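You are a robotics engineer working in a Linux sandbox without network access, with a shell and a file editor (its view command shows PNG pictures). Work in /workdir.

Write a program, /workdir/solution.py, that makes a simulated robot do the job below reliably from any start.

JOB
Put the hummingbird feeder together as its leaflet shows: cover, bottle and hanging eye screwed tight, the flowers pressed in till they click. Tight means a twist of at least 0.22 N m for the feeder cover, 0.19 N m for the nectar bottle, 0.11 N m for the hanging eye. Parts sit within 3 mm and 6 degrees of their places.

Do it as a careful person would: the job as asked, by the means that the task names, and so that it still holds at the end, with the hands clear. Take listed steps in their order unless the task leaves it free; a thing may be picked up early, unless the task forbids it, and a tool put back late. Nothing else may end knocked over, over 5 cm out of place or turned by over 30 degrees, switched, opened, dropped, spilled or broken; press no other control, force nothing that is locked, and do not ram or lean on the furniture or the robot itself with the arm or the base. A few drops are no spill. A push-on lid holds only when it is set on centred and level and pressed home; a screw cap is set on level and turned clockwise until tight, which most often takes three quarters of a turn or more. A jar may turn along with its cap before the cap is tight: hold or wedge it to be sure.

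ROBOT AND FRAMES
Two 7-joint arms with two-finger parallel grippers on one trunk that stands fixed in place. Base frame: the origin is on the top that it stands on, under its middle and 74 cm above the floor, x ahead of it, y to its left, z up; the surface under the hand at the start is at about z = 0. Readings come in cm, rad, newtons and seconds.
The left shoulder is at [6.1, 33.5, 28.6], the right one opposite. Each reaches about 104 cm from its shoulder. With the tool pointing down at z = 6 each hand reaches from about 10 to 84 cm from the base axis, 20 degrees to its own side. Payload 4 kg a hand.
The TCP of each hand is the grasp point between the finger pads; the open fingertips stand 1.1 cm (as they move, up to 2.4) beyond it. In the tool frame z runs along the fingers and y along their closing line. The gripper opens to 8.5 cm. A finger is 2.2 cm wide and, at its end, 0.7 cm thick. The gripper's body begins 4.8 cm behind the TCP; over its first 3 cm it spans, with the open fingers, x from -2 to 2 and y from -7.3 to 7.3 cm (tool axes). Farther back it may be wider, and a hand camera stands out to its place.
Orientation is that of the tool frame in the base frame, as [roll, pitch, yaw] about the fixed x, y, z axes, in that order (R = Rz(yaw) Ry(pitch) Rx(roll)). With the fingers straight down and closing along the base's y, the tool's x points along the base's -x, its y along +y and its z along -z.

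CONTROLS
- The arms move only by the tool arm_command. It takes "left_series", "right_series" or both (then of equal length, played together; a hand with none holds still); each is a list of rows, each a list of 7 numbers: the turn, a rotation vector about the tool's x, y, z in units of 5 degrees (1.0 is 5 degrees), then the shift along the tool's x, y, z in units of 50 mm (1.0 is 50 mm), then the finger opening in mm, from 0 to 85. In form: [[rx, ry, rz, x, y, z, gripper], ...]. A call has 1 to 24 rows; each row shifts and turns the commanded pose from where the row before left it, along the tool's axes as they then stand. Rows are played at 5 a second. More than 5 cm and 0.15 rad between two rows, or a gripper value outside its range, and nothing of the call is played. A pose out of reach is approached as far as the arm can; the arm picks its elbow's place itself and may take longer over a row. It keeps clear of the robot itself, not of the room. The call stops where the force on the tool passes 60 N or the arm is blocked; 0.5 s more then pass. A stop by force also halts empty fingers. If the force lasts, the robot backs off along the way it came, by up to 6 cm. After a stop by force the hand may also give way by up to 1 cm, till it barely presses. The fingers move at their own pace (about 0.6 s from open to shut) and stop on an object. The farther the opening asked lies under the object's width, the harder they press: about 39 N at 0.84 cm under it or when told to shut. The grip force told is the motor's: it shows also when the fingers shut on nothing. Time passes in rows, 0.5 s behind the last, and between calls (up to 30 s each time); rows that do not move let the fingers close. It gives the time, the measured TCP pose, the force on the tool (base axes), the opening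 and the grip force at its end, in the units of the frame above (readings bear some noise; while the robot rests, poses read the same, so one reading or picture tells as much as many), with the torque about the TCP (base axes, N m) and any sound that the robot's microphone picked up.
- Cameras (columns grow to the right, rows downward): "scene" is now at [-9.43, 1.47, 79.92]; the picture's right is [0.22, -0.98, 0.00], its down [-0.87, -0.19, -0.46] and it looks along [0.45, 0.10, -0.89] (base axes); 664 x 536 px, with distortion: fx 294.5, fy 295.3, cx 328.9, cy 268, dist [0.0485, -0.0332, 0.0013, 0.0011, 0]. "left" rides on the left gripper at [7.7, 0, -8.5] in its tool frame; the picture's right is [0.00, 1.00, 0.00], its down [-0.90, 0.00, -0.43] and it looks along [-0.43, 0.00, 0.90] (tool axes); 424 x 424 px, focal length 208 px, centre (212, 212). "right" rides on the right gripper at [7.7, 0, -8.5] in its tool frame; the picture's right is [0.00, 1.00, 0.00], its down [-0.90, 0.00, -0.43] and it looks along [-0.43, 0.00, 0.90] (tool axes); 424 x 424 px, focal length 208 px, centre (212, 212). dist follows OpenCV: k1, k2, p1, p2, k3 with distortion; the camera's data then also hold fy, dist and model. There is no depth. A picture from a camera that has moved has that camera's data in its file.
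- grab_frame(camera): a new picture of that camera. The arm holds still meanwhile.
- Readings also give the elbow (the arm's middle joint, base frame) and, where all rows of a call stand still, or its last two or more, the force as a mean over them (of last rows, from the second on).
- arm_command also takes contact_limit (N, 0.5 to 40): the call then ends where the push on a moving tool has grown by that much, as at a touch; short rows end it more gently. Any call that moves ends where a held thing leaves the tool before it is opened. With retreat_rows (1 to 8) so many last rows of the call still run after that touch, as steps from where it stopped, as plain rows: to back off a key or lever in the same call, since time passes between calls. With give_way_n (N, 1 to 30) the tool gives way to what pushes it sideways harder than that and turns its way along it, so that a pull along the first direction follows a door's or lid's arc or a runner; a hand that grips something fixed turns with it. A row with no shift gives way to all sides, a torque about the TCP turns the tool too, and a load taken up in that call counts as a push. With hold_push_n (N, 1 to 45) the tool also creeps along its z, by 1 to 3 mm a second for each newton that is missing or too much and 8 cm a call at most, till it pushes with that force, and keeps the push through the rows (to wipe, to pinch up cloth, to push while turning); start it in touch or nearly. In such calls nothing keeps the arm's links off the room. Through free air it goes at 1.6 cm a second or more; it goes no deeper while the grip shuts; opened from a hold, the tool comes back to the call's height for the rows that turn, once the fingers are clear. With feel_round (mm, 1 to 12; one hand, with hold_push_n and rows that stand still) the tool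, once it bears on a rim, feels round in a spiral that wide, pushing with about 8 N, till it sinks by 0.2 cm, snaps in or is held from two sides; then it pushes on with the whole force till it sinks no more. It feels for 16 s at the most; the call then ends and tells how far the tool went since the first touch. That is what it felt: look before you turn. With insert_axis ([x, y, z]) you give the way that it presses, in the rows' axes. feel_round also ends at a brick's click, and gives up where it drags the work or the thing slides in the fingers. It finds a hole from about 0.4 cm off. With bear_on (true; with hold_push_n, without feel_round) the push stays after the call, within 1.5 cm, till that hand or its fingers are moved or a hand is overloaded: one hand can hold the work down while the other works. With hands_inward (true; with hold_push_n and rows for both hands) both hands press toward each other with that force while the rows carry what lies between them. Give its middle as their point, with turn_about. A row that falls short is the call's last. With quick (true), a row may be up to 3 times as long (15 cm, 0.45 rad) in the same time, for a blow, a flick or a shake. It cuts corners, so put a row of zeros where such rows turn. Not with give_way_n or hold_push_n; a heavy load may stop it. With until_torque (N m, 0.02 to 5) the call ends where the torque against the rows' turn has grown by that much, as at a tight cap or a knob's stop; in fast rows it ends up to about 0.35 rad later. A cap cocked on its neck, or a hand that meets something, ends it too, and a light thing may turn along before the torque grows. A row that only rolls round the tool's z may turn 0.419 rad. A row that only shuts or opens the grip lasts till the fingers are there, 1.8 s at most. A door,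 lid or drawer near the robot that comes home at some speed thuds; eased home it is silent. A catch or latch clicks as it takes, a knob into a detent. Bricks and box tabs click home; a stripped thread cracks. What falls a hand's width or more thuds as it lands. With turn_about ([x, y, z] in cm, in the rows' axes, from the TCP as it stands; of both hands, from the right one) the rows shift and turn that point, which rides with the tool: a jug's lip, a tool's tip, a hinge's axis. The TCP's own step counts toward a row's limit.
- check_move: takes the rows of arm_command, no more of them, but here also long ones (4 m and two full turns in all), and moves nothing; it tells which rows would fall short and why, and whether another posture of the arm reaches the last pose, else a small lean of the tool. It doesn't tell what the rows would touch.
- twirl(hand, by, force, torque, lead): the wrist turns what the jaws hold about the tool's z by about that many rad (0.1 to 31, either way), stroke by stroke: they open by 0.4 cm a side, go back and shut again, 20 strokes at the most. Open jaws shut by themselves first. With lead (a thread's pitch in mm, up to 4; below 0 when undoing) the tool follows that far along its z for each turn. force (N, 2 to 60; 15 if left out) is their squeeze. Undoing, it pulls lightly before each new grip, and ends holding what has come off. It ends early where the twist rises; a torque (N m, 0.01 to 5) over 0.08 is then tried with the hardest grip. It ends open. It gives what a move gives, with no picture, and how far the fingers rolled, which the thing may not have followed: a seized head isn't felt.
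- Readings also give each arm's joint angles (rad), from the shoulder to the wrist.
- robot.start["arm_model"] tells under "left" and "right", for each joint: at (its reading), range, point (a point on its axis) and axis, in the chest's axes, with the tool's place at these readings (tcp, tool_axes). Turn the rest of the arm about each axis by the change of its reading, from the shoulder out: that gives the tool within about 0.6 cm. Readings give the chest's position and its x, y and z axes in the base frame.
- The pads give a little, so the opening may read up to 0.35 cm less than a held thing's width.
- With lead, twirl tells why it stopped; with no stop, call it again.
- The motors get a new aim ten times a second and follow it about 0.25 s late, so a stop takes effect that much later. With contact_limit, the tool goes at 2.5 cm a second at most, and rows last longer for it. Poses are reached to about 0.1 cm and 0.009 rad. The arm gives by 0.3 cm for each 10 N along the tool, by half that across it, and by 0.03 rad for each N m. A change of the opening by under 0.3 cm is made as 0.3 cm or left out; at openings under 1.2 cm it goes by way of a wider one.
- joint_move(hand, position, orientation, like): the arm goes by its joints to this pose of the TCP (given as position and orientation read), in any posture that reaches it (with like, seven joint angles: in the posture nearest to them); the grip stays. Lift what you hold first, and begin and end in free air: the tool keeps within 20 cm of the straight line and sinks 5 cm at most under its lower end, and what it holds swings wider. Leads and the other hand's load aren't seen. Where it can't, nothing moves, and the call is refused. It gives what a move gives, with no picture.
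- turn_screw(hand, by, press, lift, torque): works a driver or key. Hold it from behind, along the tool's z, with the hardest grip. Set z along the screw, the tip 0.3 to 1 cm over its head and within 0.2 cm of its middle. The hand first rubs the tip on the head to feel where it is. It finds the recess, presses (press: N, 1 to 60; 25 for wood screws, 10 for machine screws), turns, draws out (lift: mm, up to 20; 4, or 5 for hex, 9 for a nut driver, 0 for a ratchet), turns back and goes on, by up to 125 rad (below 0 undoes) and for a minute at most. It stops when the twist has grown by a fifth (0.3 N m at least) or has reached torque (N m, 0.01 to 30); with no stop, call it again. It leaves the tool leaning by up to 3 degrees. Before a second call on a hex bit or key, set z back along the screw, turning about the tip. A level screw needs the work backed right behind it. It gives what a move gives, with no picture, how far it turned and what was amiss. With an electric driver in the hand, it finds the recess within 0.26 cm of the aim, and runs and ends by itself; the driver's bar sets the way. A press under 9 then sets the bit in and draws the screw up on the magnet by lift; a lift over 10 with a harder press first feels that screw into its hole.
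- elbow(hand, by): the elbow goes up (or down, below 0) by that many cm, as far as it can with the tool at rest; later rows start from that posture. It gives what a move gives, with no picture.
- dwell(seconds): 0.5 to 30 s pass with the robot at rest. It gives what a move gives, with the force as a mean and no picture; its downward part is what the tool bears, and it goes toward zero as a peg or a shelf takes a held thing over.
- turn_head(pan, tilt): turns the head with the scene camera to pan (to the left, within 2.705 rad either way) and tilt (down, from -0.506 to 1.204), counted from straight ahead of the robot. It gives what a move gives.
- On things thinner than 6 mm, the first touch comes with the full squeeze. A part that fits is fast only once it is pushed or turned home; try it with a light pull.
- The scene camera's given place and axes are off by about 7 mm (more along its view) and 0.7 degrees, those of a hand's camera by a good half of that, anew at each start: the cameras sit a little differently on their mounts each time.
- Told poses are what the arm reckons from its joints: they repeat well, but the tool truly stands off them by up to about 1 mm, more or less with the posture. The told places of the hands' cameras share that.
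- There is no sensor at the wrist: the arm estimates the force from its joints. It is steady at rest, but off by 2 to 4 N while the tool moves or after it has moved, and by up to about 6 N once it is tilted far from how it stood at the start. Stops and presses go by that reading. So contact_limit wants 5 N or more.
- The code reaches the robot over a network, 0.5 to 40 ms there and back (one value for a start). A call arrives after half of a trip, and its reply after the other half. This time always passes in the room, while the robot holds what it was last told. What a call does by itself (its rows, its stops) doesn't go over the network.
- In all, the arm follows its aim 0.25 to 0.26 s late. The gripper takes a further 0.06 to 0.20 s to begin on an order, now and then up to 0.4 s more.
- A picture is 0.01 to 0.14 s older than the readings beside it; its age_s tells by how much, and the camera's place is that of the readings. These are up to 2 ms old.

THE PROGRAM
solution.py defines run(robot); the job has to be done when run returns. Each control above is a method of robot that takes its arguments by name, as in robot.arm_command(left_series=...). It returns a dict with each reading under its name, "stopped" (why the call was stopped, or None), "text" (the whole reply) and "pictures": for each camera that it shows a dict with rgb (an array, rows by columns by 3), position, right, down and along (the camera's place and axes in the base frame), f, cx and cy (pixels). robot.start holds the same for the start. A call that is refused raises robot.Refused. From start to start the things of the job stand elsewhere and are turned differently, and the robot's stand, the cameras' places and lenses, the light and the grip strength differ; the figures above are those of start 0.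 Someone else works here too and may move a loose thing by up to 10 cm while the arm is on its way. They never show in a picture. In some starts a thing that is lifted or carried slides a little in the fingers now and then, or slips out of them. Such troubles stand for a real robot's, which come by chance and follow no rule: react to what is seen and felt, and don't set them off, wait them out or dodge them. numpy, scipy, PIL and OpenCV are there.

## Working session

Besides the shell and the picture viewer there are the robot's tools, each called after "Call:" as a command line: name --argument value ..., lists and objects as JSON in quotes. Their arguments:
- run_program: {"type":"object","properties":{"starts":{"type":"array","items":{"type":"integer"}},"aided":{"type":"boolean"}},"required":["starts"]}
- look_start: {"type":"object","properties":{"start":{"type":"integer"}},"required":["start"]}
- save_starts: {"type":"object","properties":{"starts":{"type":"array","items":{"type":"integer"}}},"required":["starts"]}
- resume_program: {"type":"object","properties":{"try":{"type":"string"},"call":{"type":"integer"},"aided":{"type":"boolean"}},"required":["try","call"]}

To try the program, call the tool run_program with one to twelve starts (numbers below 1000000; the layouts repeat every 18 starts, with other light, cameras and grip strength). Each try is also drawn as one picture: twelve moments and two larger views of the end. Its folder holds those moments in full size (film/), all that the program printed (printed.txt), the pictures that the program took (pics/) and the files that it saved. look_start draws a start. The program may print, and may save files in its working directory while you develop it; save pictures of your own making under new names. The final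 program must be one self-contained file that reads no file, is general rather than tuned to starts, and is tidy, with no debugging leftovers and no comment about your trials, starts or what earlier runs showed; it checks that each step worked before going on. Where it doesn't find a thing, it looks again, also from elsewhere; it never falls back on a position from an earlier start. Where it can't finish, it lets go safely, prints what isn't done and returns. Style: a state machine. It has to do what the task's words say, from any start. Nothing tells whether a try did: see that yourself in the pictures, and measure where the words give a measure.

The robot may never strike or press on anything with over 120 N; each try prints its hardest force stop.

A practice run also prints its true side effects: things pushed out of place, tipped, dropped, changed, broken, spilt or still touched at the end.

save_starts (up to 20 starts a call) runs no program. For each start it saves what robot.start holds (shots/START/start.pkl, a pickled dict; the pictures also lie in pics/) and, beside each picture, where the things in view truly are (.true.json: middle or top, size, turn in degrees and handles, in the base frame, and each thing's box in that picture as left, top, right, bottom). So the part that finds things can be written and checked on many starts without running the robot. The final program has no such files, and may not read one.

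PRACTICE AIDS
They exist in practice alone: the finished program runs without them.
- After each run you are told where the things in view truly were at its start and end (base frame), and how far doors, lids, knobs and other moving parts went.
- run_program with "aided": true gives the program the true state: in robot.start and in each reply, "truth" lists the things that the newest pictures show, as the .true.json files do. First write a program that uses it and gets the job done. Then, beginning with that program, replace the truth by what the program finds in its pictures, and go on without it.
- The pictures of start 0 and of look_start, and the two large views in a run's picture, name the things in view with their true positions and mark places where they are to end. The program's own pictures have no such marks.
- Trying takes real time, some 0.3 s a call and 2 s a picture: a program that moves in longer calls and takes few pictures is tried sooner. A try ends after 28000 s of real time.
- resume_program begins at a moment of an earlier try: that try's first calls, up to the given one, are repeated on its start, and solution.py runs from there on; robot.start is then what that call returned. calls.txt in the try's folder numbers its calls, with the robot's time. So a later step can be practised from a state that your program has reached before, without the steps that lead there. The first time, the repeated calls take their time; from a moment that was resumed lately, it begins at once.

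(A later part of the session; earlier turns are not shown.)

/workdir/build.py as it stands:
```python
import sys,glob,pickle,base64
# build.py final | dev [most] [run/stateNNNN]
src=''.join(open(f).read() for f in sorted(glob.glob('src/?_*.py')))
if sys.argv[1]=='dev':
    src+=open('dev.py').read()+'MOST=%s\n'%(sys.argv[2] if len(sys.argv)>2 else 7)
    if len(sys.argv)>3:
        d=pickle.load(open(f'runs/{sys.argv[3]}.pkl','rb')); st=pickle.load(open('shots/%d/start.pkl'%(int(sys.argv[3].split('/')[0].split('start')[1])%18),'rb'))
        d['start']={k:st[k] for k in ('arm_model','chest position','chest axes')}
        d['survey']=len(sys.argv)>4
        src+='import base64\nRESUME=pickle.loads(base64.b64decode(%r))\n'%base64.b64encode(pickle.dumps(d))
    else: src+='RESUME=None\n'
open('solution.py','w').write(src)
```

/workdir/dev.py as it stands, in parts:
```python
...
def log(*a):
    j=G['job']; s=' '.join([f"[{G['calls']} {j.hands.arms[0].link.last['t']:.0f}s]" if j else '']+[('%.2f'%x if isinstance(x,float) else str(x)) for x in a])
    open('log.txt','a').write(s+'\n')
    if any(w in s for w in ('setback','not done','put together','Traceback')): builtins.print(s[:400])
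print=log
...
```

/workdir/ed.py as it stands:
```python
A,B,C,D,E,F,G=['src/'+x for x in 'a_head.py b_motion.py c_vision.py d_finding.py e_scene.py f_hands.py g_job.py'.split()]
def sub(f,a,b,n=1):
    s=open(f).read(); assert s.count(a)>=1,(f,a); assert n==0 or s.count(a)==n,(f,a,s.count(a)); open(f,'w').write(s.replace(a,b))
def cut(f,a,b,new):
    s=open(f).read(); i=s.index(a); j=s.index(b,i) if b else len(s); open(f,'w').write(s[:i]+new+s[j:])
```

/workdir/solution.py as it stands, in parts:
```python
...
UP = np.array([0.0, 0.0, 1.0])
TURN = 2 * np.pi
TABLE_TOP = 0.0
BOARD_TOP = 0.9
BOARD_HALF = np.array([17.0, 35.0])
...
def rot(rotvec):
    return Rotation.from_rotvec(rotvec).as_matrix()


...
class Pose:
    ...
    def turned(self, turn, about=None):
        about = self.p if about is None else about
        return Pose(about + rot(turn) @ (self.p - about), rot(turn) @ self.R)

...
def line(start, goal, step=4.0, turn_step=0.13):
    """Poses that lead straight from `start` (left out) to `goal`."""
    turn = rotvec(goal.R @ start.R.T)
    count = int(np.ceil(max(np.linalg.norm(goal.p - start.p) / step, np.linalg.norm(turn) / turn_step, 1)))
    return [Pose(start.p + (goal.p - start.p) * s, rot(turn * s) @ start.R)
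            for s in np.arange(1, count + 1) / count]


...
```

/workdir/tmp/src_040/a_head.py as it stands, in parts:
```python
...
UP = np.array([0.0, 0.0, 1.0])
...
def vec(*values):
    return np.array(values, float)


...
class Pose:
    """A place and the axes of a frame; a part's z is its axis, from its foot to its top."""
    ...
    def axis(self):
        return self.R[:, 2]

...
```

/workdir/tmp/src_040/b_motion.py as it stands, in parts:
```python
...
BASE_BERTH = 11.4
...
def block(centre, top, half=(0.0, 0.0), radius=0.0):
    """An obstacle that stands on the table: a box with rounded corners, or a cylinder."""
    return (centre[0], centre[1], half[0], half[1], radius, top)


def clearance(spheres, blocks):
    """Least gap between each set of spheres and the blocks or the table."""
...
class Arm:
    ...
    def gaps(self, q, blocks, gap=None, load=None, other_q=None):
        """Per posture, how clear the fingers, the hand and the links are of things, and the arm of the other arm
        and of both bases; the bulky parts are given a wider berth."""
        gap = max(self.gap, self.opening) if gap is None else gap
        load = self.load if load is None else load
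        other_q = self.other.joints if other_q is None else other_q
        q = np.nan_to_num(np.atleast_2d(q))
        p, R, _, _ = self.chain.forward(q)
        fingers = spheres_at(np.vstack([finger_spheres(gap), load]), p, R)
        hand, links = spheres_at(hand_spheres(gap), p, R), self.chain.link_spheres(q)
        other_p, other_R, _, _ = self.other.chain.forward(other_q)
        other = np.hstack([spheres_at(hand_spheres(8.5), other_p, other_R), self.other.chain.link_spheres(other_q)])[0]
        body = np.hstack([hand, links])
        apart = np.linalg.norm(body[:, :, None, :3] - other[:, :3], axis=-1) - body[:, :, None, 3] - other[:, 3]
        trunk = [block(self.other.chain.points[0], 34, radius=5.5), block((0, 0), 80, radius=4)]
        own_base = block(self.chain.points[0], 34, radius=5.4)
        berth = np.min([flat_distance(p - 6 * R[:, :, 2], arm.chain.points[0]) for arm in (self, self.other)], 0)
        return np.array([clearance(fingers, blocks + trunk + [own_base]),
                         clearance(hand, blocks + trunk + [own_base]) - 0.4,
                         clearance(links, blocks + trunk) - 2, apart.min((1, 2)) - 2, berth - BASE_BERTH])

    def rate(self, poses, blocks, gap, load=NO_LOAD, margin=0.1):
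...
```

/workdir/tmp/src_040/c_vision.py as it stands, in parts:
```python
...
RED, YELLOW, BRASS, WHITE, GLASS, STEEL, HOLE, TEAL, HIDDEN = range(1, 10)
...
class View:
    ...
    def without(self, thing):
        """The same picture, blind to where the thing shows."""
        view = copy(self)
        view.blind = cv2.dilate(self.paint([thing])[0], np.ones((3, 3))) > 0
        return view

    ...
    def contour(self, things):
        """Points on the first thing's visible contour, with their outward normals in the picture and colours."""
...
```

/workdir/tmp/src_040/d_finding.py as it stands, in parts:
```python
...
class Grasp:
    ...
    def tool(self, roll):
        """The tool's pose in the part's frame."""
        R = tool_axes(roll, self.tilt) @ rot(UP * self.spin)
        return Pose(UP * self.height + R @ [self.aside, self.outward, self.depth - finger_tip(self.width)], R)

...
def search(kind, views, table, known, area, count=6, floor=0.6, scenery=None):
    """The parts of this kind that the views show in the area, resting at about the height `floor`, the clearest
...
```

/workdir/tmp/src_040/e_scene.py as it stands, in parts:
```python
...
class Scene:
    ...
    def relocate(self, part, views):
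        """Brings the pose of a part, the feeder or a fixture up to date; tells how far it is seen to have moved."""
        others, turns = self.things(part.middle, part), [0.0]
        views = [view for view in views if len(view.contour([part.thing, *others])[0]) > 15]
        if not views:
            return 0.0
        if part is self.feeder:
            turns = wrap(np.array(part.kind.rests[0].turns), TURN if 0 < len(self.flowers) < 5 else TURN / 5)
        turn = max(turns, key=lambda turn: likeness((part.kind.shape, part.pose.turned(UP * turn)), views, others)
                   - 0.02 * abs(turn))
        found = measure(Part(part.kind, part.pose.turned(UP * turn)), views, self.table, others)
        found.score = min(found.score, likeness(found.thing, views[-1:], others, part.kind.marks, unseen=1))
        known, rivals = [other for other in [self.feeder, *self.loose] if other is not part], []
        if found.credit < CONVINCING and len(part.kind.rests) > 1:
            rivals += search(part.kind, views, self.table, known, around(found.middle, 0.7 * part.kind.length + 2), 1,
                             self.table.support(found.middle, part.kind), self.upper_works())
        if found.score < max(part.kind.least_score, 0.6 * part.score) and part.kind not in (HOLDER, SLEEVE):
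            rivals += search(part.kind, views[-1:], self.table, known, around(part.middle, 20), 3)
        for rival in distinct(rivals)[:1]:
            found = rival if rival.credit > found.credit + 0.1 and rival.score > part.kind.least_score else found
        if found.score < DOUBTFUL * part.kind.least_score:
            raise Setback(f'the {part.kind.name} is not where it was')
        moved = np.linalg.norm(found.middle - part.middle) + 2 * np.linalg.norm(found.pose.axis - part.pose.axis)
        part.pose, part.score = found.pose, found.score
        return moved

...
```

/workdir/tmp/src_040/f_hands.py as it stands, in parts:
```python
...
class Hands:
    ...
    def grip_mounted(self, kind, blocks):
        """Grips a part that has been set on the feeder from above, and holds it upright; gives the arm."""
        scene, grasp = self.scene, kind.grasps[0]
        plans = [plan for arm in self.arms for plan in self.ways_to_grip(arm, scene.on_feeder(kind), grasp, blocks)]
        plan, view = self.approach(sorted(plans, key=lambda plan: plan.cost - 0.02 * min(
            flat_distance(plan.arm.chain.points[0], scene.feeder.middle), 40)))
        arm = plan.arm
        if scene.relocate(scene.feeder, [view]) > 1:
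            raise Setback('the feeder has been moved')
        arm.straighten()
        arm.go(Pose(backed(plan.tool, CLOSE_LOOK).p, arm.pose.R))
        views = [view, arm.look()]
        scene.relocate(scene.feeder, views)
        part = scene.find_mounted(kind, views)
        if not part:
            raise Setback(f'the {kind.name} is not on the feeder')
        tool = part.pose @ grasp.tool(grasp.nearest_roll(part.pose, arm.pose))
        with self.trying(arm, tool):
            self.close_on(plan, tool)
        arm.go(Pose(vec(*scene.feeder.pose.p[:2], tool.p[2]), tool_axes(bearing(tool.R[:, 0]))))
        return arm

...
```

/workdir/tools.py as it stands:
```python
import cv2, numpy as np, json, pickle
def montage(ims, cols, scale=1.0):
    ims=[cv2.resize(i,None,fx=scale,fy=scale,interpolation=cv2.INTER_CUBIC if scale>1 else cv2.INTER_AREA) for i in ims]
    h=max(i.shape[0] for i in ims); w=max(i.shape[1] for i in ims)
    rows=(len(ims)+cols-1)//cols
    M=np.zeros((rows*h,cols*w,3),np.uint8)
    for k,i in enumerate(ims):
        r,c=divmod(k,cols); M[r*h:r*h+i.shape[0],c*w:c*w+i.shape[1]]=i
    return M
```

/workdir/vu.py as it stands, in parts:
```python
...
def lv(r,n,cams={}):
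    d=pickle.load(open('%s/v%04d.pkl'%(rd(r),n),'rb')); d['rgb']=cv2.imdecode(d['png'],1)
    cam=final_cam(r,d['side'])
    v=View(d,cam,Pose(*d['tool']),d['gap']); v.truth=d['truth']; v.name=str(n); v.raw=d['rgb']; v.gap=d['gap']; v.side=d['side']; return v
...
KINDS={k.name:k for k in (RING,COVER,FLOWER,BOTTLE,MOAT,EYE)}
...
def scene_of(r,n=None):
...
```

View /workdir/tmp/a.png

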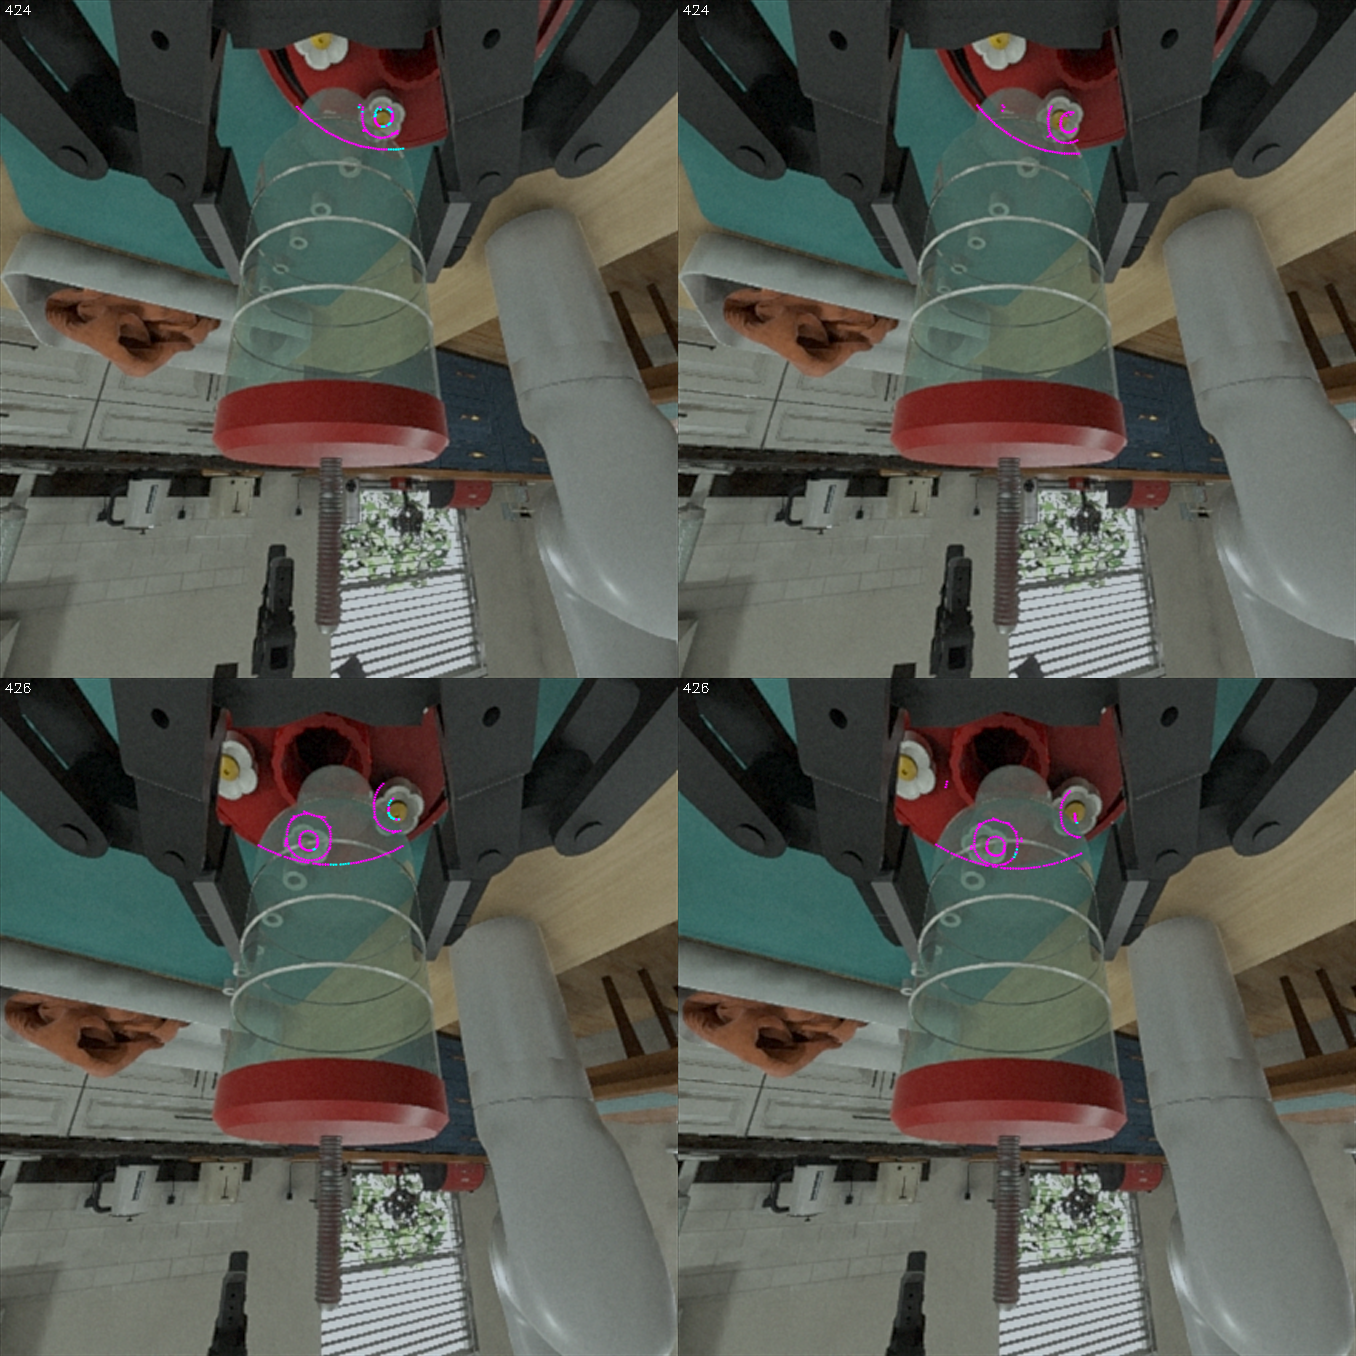

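```bash
cd /workdir; cat > u41.py <<'EOF'
from vu import *
import re
rows=[]
for d in sorted(glob.glob('runs/040_start*')+glob.glob('runs/039_start*')):
    r=os.path.basename(d); L=open(d+'/log.txt').read().split('\n')
    for a,b in zip(L,L[1:]):
        m=re.search(r'^\[(\d+) .*held (\w+) \[(.*?)\]',a)
        if m and 'seen feeder' in b and m[2] in ('bottle','moat','eye','cover'):
            n=int(m[1]); kind=[k for x,k in KINDS.items() if m[2] in x][0]; s=scene_of(r,n); v=lv(r,n)
            v=v.without((kind.shape,Pose(vec(*m[3].split())-UP*kind.length/2,np.eye(3))))
            P,N,C=v.contour([s.feeder.thing]); rows.append((len(P),(C==RED).sum(),m[2],r,n,re.search(r'moved (\S+) score (\S+)',b).groups(),'%.2f'%v.tool.axis[2]))
rows.sort()
for x in rows[:45]: print(*x)
print(len(rows),np.percentile([x[0] for x in rows],[25,50,75]))
EOF
python3 u41.py
```

```text
0 0 bottle 039_start107 360 ('0.01', '0.56') -0.47
0 0 eye 039_start90 490 ('0.06', '0.84') -0.16
0 0 eye 040_start113 588 ('0.00', '0.82') -0.17
3 0 bottle 040_start125 385 ('0.01', '0.74') -0.46
8 0 bottle 040_start109 426 ('0.01', '0.61') 0.01
16 0 bottle 039_start100 374 ('0.04', '0.64') -0.48
17 4 eye 040_start113 586 ('0.10', '0.81') -0.17
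25 4 bottle 040_start109 424 ('0.63', '0.60') 0.01
49 28 eye 039_start90 488 ('0.23', '0.83') -0.16
106 56 bottle 040_start125 383 ('0.29', '0.74') -0.45
131 66 bottle 039_start107 358 ('0.12', '0.55') -0.46
134 72 bottle 039_start100 372 ('0.26', '0.62') -0.46
144 1 bottle 040_start118 363 ('0.01', '0.80') -0.44
169 169 eye 040_start119 767 ('0.02', '0.82') -0.17
172 172 eye 040_start115 571 ('0.02', '0.78') -0.02
177 177 eye 040_start111 574 ('0.02', '0.70') -0.05
182 182 eye 039_start100 516 ('0.11', '0.72') -0.02
184 184 eye 039_start102 490 ('0.08', '0.71') -0.00
187 187 eye 039_start101 1012 ('0.01', '0.78') -0.02
188 188 eye 040_start108 527 ('0.02', '0.76') -0.08
189 189 eye 040_start124 543 ('0.04', '0.73') -0.02
190 190 eye 040_start110 635 ('0.01', '0.69') -0.03
191 191 eye 039_start91 496 ('0.03', '0.63') 0.01
191 191 eye 039_start93 481 ('0.01', '0.76') -0.03
193 60 bottle 039_start91 367 ('0.21', '0.62') -0.01
195 195 eye 039_start92 590 ('0.09', '0.67') -0.01
198 120 bottle 040_start118 361 ('0.10', '0.79') -0.44
198 198 eye 040_start116 526 ('0.08', '0.75') -0.03
201 201 eye 039_start98 546 ('0.03', '0.78') -0.00
204 204 eye 039_start95 613 ('0.01', '0.64') -0.01
207 207 eye 040_start109 814 ('0.09', '0.68') -0.00
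218 218 eye 040_start118 516 ('0.02', '0.77') -0.02
327 327 eye 040_start115 569 ('0.16', '0.79') -0.03
330 330 eye 039_start102 488 ('0.14', '0.66') -0.01
341 341 eye 040_start124 541 ('0.16', '0.74') -0.02
343 343 eye 040_start119 765 ('0.11', '0.83') -0.17
348 348 eye 040_start111 572 ('0.14', '0.71') -0.04
361 361 eye 040_start118 514 ('0.10', '0.76') -0.03
363 363 eye 040_start116 524 ('0.13', '0.70') -0.02
374 374 eye 039_start101 1010 ('0.17', '0.79') -0.01
379 379 eye 040_start110 633 ('0.11', '0.70') -0.03
384 384 eye 039_start98 544 ('0.09', '0.77') -0.01
384 384 eye 040_start108 525 ('0.25', '0.78') -0.07
388 388 eye 039_start100 514 ('0.13', '0.64') -0.02
391 391 eye 039_start91 494 ('0.19', '0.64') -0.01
192 [406. 596. 913.]
```

```bash
cd /workdir; cat > e.py <<'EOF'
from ed import *
sub(E,'''        views = [view for view in views if len(view.contour([part.thing, *others])[0]) > 15]
''','''        enough = max(9 * part.kind.radius, 15)
        views = [view for view in views if len(view.contour([part.thing, *others])[0]) > enough]
''')
sub(B,'''        trunk = [block(self.other.chain.points[0], 34, radius=5.5), block((0, 0), 80, radius=4)]
        own_base = block(self.chain.points[0], 34, radius=5.4)
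''','''        blocks = blocks + [block(self.other.chain.points[0], 34, radius=5.5)]
        trunk = [block(self.chain.points[0], 34, radius=5.4), block((0, 0), 80, radius=4)]
''')
sub(B,'''        return np.array([clearance(fingers, blocks + trunk + [own_base]),
                         clearance(hand, blocks + trunk + [own_base]) - 0.4,
                         clearance(links, blocks + trunk) - 2, apart.min((1, 2)) - 2, berth - BASE_BERTH])
''','''        return np.array([clearance(fingers, blocks + trunk), clearance(hand, blocks + trunk) - 0.4,
                         clearance(links, blocks) - 2, apart.min((1, 2)) - 2, berth - BASE_BERTH])
''')
sub(F,'''        """Grips a part that has been set on the feeder from above, and holds it upright; gives the arm."""''',
'''        """Grips a part that has been set on the feeder from above, and holds it upright. Gives the arm, which is
        the farther one if it can be, since an arm that is folded up swings its elbow wide as the tool rolls."""''')
sub(F,'plan.cost - 0.02 * min(','plan.cost - 0.05 * min(')
EOF
python3 e.py; cat src/a_head.py | sed -n 36,120p; sed -n 1,94p src/c_vision.py; sed -n '/^EYE = Kind/,/^def likeness/p' src/d_finding.py
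```

```text
# ---------------------------------------------------------------- geometry

def vec(*values):
    return np.array(values, float)


def unit(v):
    return v / np.linalg.norm(v, axis=-1, keepdims=True)


def rot(rotvec):
    return Rotation.from_rotvec(rotvec).as_matrix()


def rotvec(matrix):
    return Rotation.from_matrix(matrix).as_rotvec()


def heading(angle):
    return np.stack([np.cos(angle), np.sin(angle), np.zeros_like(angle)], -1)


def bearing(v):
    return np.arctan2(v[..., 1], v[..., 0])


def wrap(angle, period=TURN):
    return (angle + period / 2) % period - period / 2


def flat_distance(a, b):
    return np.linalg.norm(a[..., :2] - b[..., :2], axis=-1)


def tool_axes(azimuth, tilt=0.0):
    """Tool pointing down with its camera toward `azimuth`, then tilted so that the camera rises."""
    return rot(UP * azimuth) @ np.diag([1.0, -1.0, -1.0]) @ rot([0.0, tilt, 0.0])


@dataclass
class Pose:
    """A place and the axes of a frame; a part's z is its axis, from its foot to its top."""
    p: np.ndarray
    R: np.ndarray

    def __matmul__(self, other):
        return Pose(self.p + self.R @ other.p, self.R @ other.R)

    def inverse(self):
        return Pose(-self.R.T @ self.p, self.R.T)

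    def place(self, points):
        return np.asarray(points) @ self.R.T + self.p

    def moved(self, shift):
        return Pose(self.p + shift, self.R)

    def turned(self, turn, about=None):
        about = self.p if about is None else about
        return Pose(about + rot(turn) @ (self.p - about), rot(turn) @ self.R)

    @property
    def axis(self):
        return self.R[:, 2]

    @property
    def lean(self):
        return np.arccos(np.clip(self.R[2, 2], -1, 1))


def line(start, goal, step=4.0, turn_step=0.13):
    """Poses that lead straight from `start` (left out) to `goal`."""
    turn = rotvec(goal.R @ start.R.T)
    count = int(np.ceil(max(np.linalg.norm(goal.p - start.p) / step, np.linalg.norm(turn) / turn_step, 1)))
    return [Pose(start.p + (goal.p - start.p) * s, rot(turn * s) @ start.R)
            for s in np.arange(1, count + 1) / count]


# ---------------------------------------------------------------- shapes, as lists of coloured convex pieces

RED, YELLOW, BRASS, WHITE, GLASS, STEEL, HOLE, TEAL, HIDDEN = range(1, 10)
FRINGES = np.array([0.4, 0.4, 1.0, 0.4, 1.5, 0.4, 0.4, 0.4, 0.4])
HOLE_RING = 4.3
HOLE_ANGLES = np.arange(5) * TURN / 5


def drum(colour, low, high, radius, top_radius=None, at=0.0):
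    count = 48 if radius > 2 else 20
    circle = heading(np.arange(count) * TURN / count)
    return [(colour, np.vstack([circle * radius + UP * low, circle * (top_radius or radius) + UP * high]) + at)]


def corners(xs, ys, zs):
    return np.array([(x, y, z) for x in xs for y in ys for z in zs], float)


def hoop(colour, low, high, inner, outer, count=40):
    ends = [heading(vec(k, k + 1) * TURN / count) for k in range(count)]
    return [(colour, np.vstack([end * r + UP * z for r in (inner, outer) for z in (low, high)])) for end in ends]


def wire_loop(colour, height, radius, wire, count=14):
    """A torus that stands in the x-z plane."""
    section = heading(np.arange(10) * TURN / 10) * wire + [radius, 0, 0]
    sections = [section @ rot([0, TURN * k / count, 0]).T + UP * height for k in range(count + 1)]
    return [(colour, np.vstack(pair)) for pair in zip(sections, sections[1:])]


def shifted(shape, by):
    return [(colour, points + by) for colour, points in shape]


def gripper_pieces(gap):
    """Convex sets of points, in the tool frame, that cover what the gripper hides from its own camera."""
    tip, y = finger_tip(gap), gap / 2
    pad = corners((-1.15, 1.15), (y, y + 1.4), (tip - 0.6, tip - 3.9))
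    knuckle = corners((-1.4, 1.4), (y, y + 3.1), (tip - 4.3, tip - 5.6))
    link, root = corners((-2, 2), (y - 0.4, y + 1.2), (tip - 3, tip - 4.2)), corners((-2, 2), (0.6, 6.6), (-6, -8))
    side = [np.vstack([corners((-1.1, 1.1), (y, y + 0.8), (tip,)), pad]), np.vstack([pad[1::2], knuckle]),
            np.vstack([link, knuckle, root])]
    body = np.vstack([corners((-2, 2), (-2.2, 2.2), (-4.6,)), corners((-3, 3), (-4.2, 4.2), (-6.5, -8))])
    return side + [points * [1, -1, 1] for points in side] + [body]


BOARD_SHAPE = [(TEAL, corners((-17, 17), (-35, 35), (-0.8, 0)))]
LEAFLET_SHAPE = [(WHITE, np.array([(z / 2, y, z) for y in (-21, 21) for z in (0.6, 26.5)]))]
HOLDER_SHAPE = hoop(WHITE, 1.2, 1.5, 1.7, 2.1, 24)
SLEEVE_SHAPE = hoop(WHITE, 1.1, 1.3, 0.42, 0.92, 12)
BASIN_SHAPE = drum(RED, 0, 0.6, 6.3) + drum(RED, 0.6, 3.4, 5.65)
HOOPS_SHAPE = hoop(RED, 0.25, 1, 5.8, 6.32) + hoop(RED, 0.15, 1, 7.82, 8.45)
RING_SHAPE = HOOPS_SHAPE + [(RED, corners((6.2, 7.9), (-0.22, 0.22), (0.4, 0.9)) @ rot(UP * angle).T)
                            for angle in HOLE_ANGLES]
LID_SHAPE = drum(RED, 0, 1.4, 6.26) + drum(RED, 1.4, 3.4, 2.1)
HOLE_SHAPES = [drum(HOLE, 1.4, 1.4, 0.36, at=heading(angle) * HOLE_RING) for angle in HOLE_ANGLES]
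COVER_SHAPE = sum(HOLE_SHAPES, LID_SHAPE)
BLOSSOM_SHAPE = drum(WHITE, 1.65, 2.25, 1.22) + drum(YELLOW, 2.05, 2.3, 0.51) + drum(YELLOW, 2.3, 2.4, 0.51, 0.25)
FLOWER_SHAPE = drum(YELLOW, 0, 1.15, 0.35) + drum(WHITE, 1.15, 1.65, 0.55, 1.2) + BLOSSOM_SHAPE
CAP_SHAPE = drum(RED, 12.15, 13.02, 2.86) + drum(RED, 13.02, 13.3, 2.86, 2.6)
GLASS_SHAPE = (drum(GLASS, 0.05, 0.2, 1.45, 1.57) + drum(GLASS, 0.2, 2.2, 1.57) + drum(GLASS, 2.2, 3.9, 1.57, 2.69)
               + drum(GLASS, 3.9, 4.6, 2.69, 2.84) + drum(GLASS, 4.6, 12.15, 2.84))
STUD_SHAPE = drum(STEEL, 13.3, 16.7, 0.26)
BOTTLE_SHAPE = GLASS_SHAPE + CAP_SHAPE + STUD_SHAPE
MOAT_SHAPE = drum(RED, 0, 2.2, 2.45, 2.71)
EYE_SHAPE = drum(BRASS, 0, 1.9, 0.77) + wire_loop(BRASS, 3.17, 1.19, 0.3)


# ---------------------------------------------------------------- pictures

def ramp(values, zero, one):
    return np.clip((values - zero) / (one - zero), 0, 1)


def disc(size):
    return cv2.getStructuringElement(cv2.MORPH_ELLIPSE, (size, size))


def sample(image, pixels):
    """The image, read between its pixels."""
    grid = pixels.reshape(-1, pixels.shape[-2], 2).astype(np.float32)
    values = cv2.remap(image, grid, None, cv2.INTER_LINEAR, borderMode=cv2.BORDER_REPLICATE)
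    return values.reshape(pixels.shape[:-1] + image.shape[2:])


class Camera:
    """What is learnt about a hand camera: how it sits on its mount, and its colour cast."""

    def __init__(self):
        self.mount = Pose(np.zeros(3), np.eye(3))
        self.cast = None
        self.calibrated = False


EYE = Kind('hanging eye', EYE_SHAPE, BRASS, [(1.9, 0.8), (4.8, 1.5)],
           [Rest(0, 2.4, 2.4, (0, 1.5), ALL_ROUND[:12]), Rest(1.76, 2.4, 0.7, (0, 2), ALL_ROUND)],
           [Grasp(3.3, 0.63, 4.2, tilt, 0.9 - abs(tilt), cost=abs(tilt), rolls=(0, np.pi)) for tilt in (0, 0.4, -0.4)]
           + both_ways(0.8, 1.58, 3.2, (1.57, 0.6, 0, 1), (1.4, 0.45, -0.1, 1.1), (1.76, 0.6, 0, 1.2),
                       (1.57, 0.4, 0, 1.5), (2.0, 0.35, 0, 2), (1.15, 0.3, -0.33, 2.2))
           + [Grasp(2.33, 4.62, 5.8, tilt, 0.68, aside, 3 + abs(aside) / 2, FINELY_ROUND[::5], spin=spin)
              for tilt, aside, spin in product((1.5, 1.76), (0, 0.4, -0.4, 0.8, -0.8), (1.57, -1.57))], 0.5)
SLEEVE_FLOOR = 0.2
HOLDER = Kind('holder', HOLDER_SHAPE, WHITE, [(1.5, 2.1)], [Rest(0, 1.5, 1.5, (1.6, 2.2))], (), 0.15, 1)
SLEEVE = Kind('sleeve', SLEEVE_SHAPE, WHITE, [(1.3, 0.95)], [Rest(0, 1.3, 1.3, (0, 0.9))], (), 0.15, 1)


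@dataclass(eq=False)
class Part:
    """A part where it was seen, and how well the pictures agreed with that."""
    kind: Kind
    pose: Pose
    score: float = 0.0

    @property
    def middle(self):
        return self.pose.place(UP * self.kind.length / 2)

    @property
    def credit(self):
        """The score, less something if the part would lie tipped, and more if it would have to lean on a thing."""
        askew = min(abs(rest.lean - self.pose.lean) for rest in self.kind.rests) > 0.3
        return self.score * (0.8 if askew else 1) - 0.03 * self.pose.lean

    @property
    def thing(self):
        return self.kind.shape, self.pose

    @property
    def blocks(self):
        """Upright cylinders that cover the part."""
        blocks, low, slope = [], 0, np.sin(self.pose.lean)
        for top, radius in self.kind.profile:
            steps = np.linspace(low, top, 2 + int((top - low) * slope / radius))
            blocks += [block(point, point[2] + radius * slope, radius=radius)
                       for point in self.pose.place(np.outer(steps, UP))]
            low = top
        return blocks


# ---------------------------------------------------------------- finding things

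def mosaic(views, colour, xs, ys, height, known=()):
    """How well the level plane at this height matches the colour, where no known thing hides it."""
    grid = np.stack([*np.meshgrid(xs, ys, indexing='ij'), np.full((len(xs), len(ys)), height)], -1)
    total, count = np.zeros((2, len(xs), len(ys)))
    for view in views:
        pixels = view.project(grid)
        hidden = cv2.dilate((view.paint(known)[0] > 0).astype(np.float32), np.ones((3, 3)))
        seen = view.inside(pixels) * (1 - sample(hidden, pixels))
        total, count = total + seen * sample(view.colours[colour], pixels), count + seen
    return total / np.maximum(count, 1)


def spots(views, colour, band, height, area, known):
    """The places at which a round patch or a band of the colour stands out, the clearest first."""
    cell = 0.25
    xs, ys = (np.arange(low, high, cell) for low, high in zip(*area))
    steps = np.arange(-int((band[1] + 1.6) / cell), int((band[1] + 1.6) / cell) + 1) * cell
    radii = np.hypot(*np.meshgrid(steps, steps))
    patch = (radii >= band[0]) & (radii <= band[1])
    border = ((radii > band[1] + 0.5) & (radii < band[1] + 1.6)) | (radii < band[0] - 0.7)
    response = cv2.filter2D(mosaic(views, colour, xs, ys, height, known), -1,
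                            patch / patch.sum() - border / border.sum(), borderType=cv2.BORDER_CONSTANT)
    peaks = np.argwhere((response >= cv2.dilate(response, np.ones((9, 9)))) & (response > 0.06))
    return [vec(xs[i], ys[j]) for i, j in sorted(peaks, key=lambda peak: -response[tuple(peak)])]


def clearest(views, part, count):
    """The views that show most of the part."""
    def worth(view):
        pixels = view.project(part.pose.place(part.kind.rims))
        columns, rows = np.clip(pixels, 0, view.size - 1).astype(int).T
        in_sight = np.mean(view.inside(pixels) & ~view.blind[rows, columns])
        return in_sight ** 2 / np.linalg.norm(view.pose.p - part.middle)
    return [view for view in sorted(views, key=worth, reverse=True)[:count] if worth(view) > 0.003]


def likeness(thing, views, others=(), marks=range(HIDDEN), unseen=0.0):
```

```bash
cd /workdir; grep -n "about=\|turned([^)]*,\|turn_step" src/*.py | cut -c1-160; cat runs/0[34]*_start*/log.txt | grep -o "heard.*" | sort | uniq -c; grep -h "until_torque" runs/040_start108/trace.txt | grep stopped | cut -c1-420 | sed -E 's/.*(F\[.*) Q.*/\1/'
```

```text
src/a_head.py:93:    def turned(self, turn, about=None):
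src/a_head.py:106:def line(start, goal, step=4.0, turn_step=0.13):
src/a_head.py:109:    count = int(np.ceil(max(np.linalg.norm(goal.p - start.p) / step, np.linalg.norm(turn) / turn_step, 1)))
    236 heard: snap
      4 heard: thud
F[ 0.6  0.7 -0.1] T[-0.11  0.21 -0.06] gap 4.16 stopped in row 19 (right hand): the torque grew by the amount asked; the commanded pose is now the measured one
F[ 1.5  1.4 -1. ] T[-0.31  0.16  0.02] gap 4.07 stopped in row 4 (right hand): the torque grew by the amount asked; the commanded pose is now the measured one
F[0.7 2.  0.7] T[-0.22  0.38  0.01] gap 5.68 stopped in row 14 (right hand): the torque grew by the amount asked; the commanded pose is now the measured one
F[-0.6  2.8 -1. ] T[-0.05  0.29  0.11] gap 5.68 stopped in row 3 (right hand): the torque grew by the amount asked; the commanded pose is now the measured one
F[-0.6  0.5 -1.1] T[-0.17  0.03 -0.14] gap 0.64 stopped in row 11 (right hand): the torque grew by the amount asked; the commanded pose is now the measured one
F[-1.7 -0.1 -0.3] T[-0.36 -0.08 -0.21] gap 0.64 stopped in row 3 (right hand): the torque grew by the amount asked; the commanded pose is now the measured one
```

```bash
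cd /workdir; cat > e.py <<'EOF'
from ed import *
sub(A,'''    def turned(self, turn, about=None):
        about = self.p if about is None else about
        return Pose(about + rot(turn) @ (self.p - about), rot(turn) @ self.R)
''','''    def turned(self, turn):
        return Pose(self.p, rot(turn) @ self.R)
''')
sub(A,'def line(start, goal, step=4.0, turn_step=0.13):','def line(start, goal, step=4.0):')
sub(A,'np.linalg.norm(turn) / turn_step, 1)','np.linalg.norm(turn) / TURN_PER_ROW, 1)')
sub(A,'TURN = 2 * np.pi\n','TURN = 2 * np.pi\nTURN_PER_ROW = 0.13\n')
EOF
python3 e.py; awk 'length>120' src/*.py | wc -l; python3 build.py dev 7 && python3 -c "
exec(open('solution.py').read())" && cp -r src tmp/src_041
```

```text
0
```

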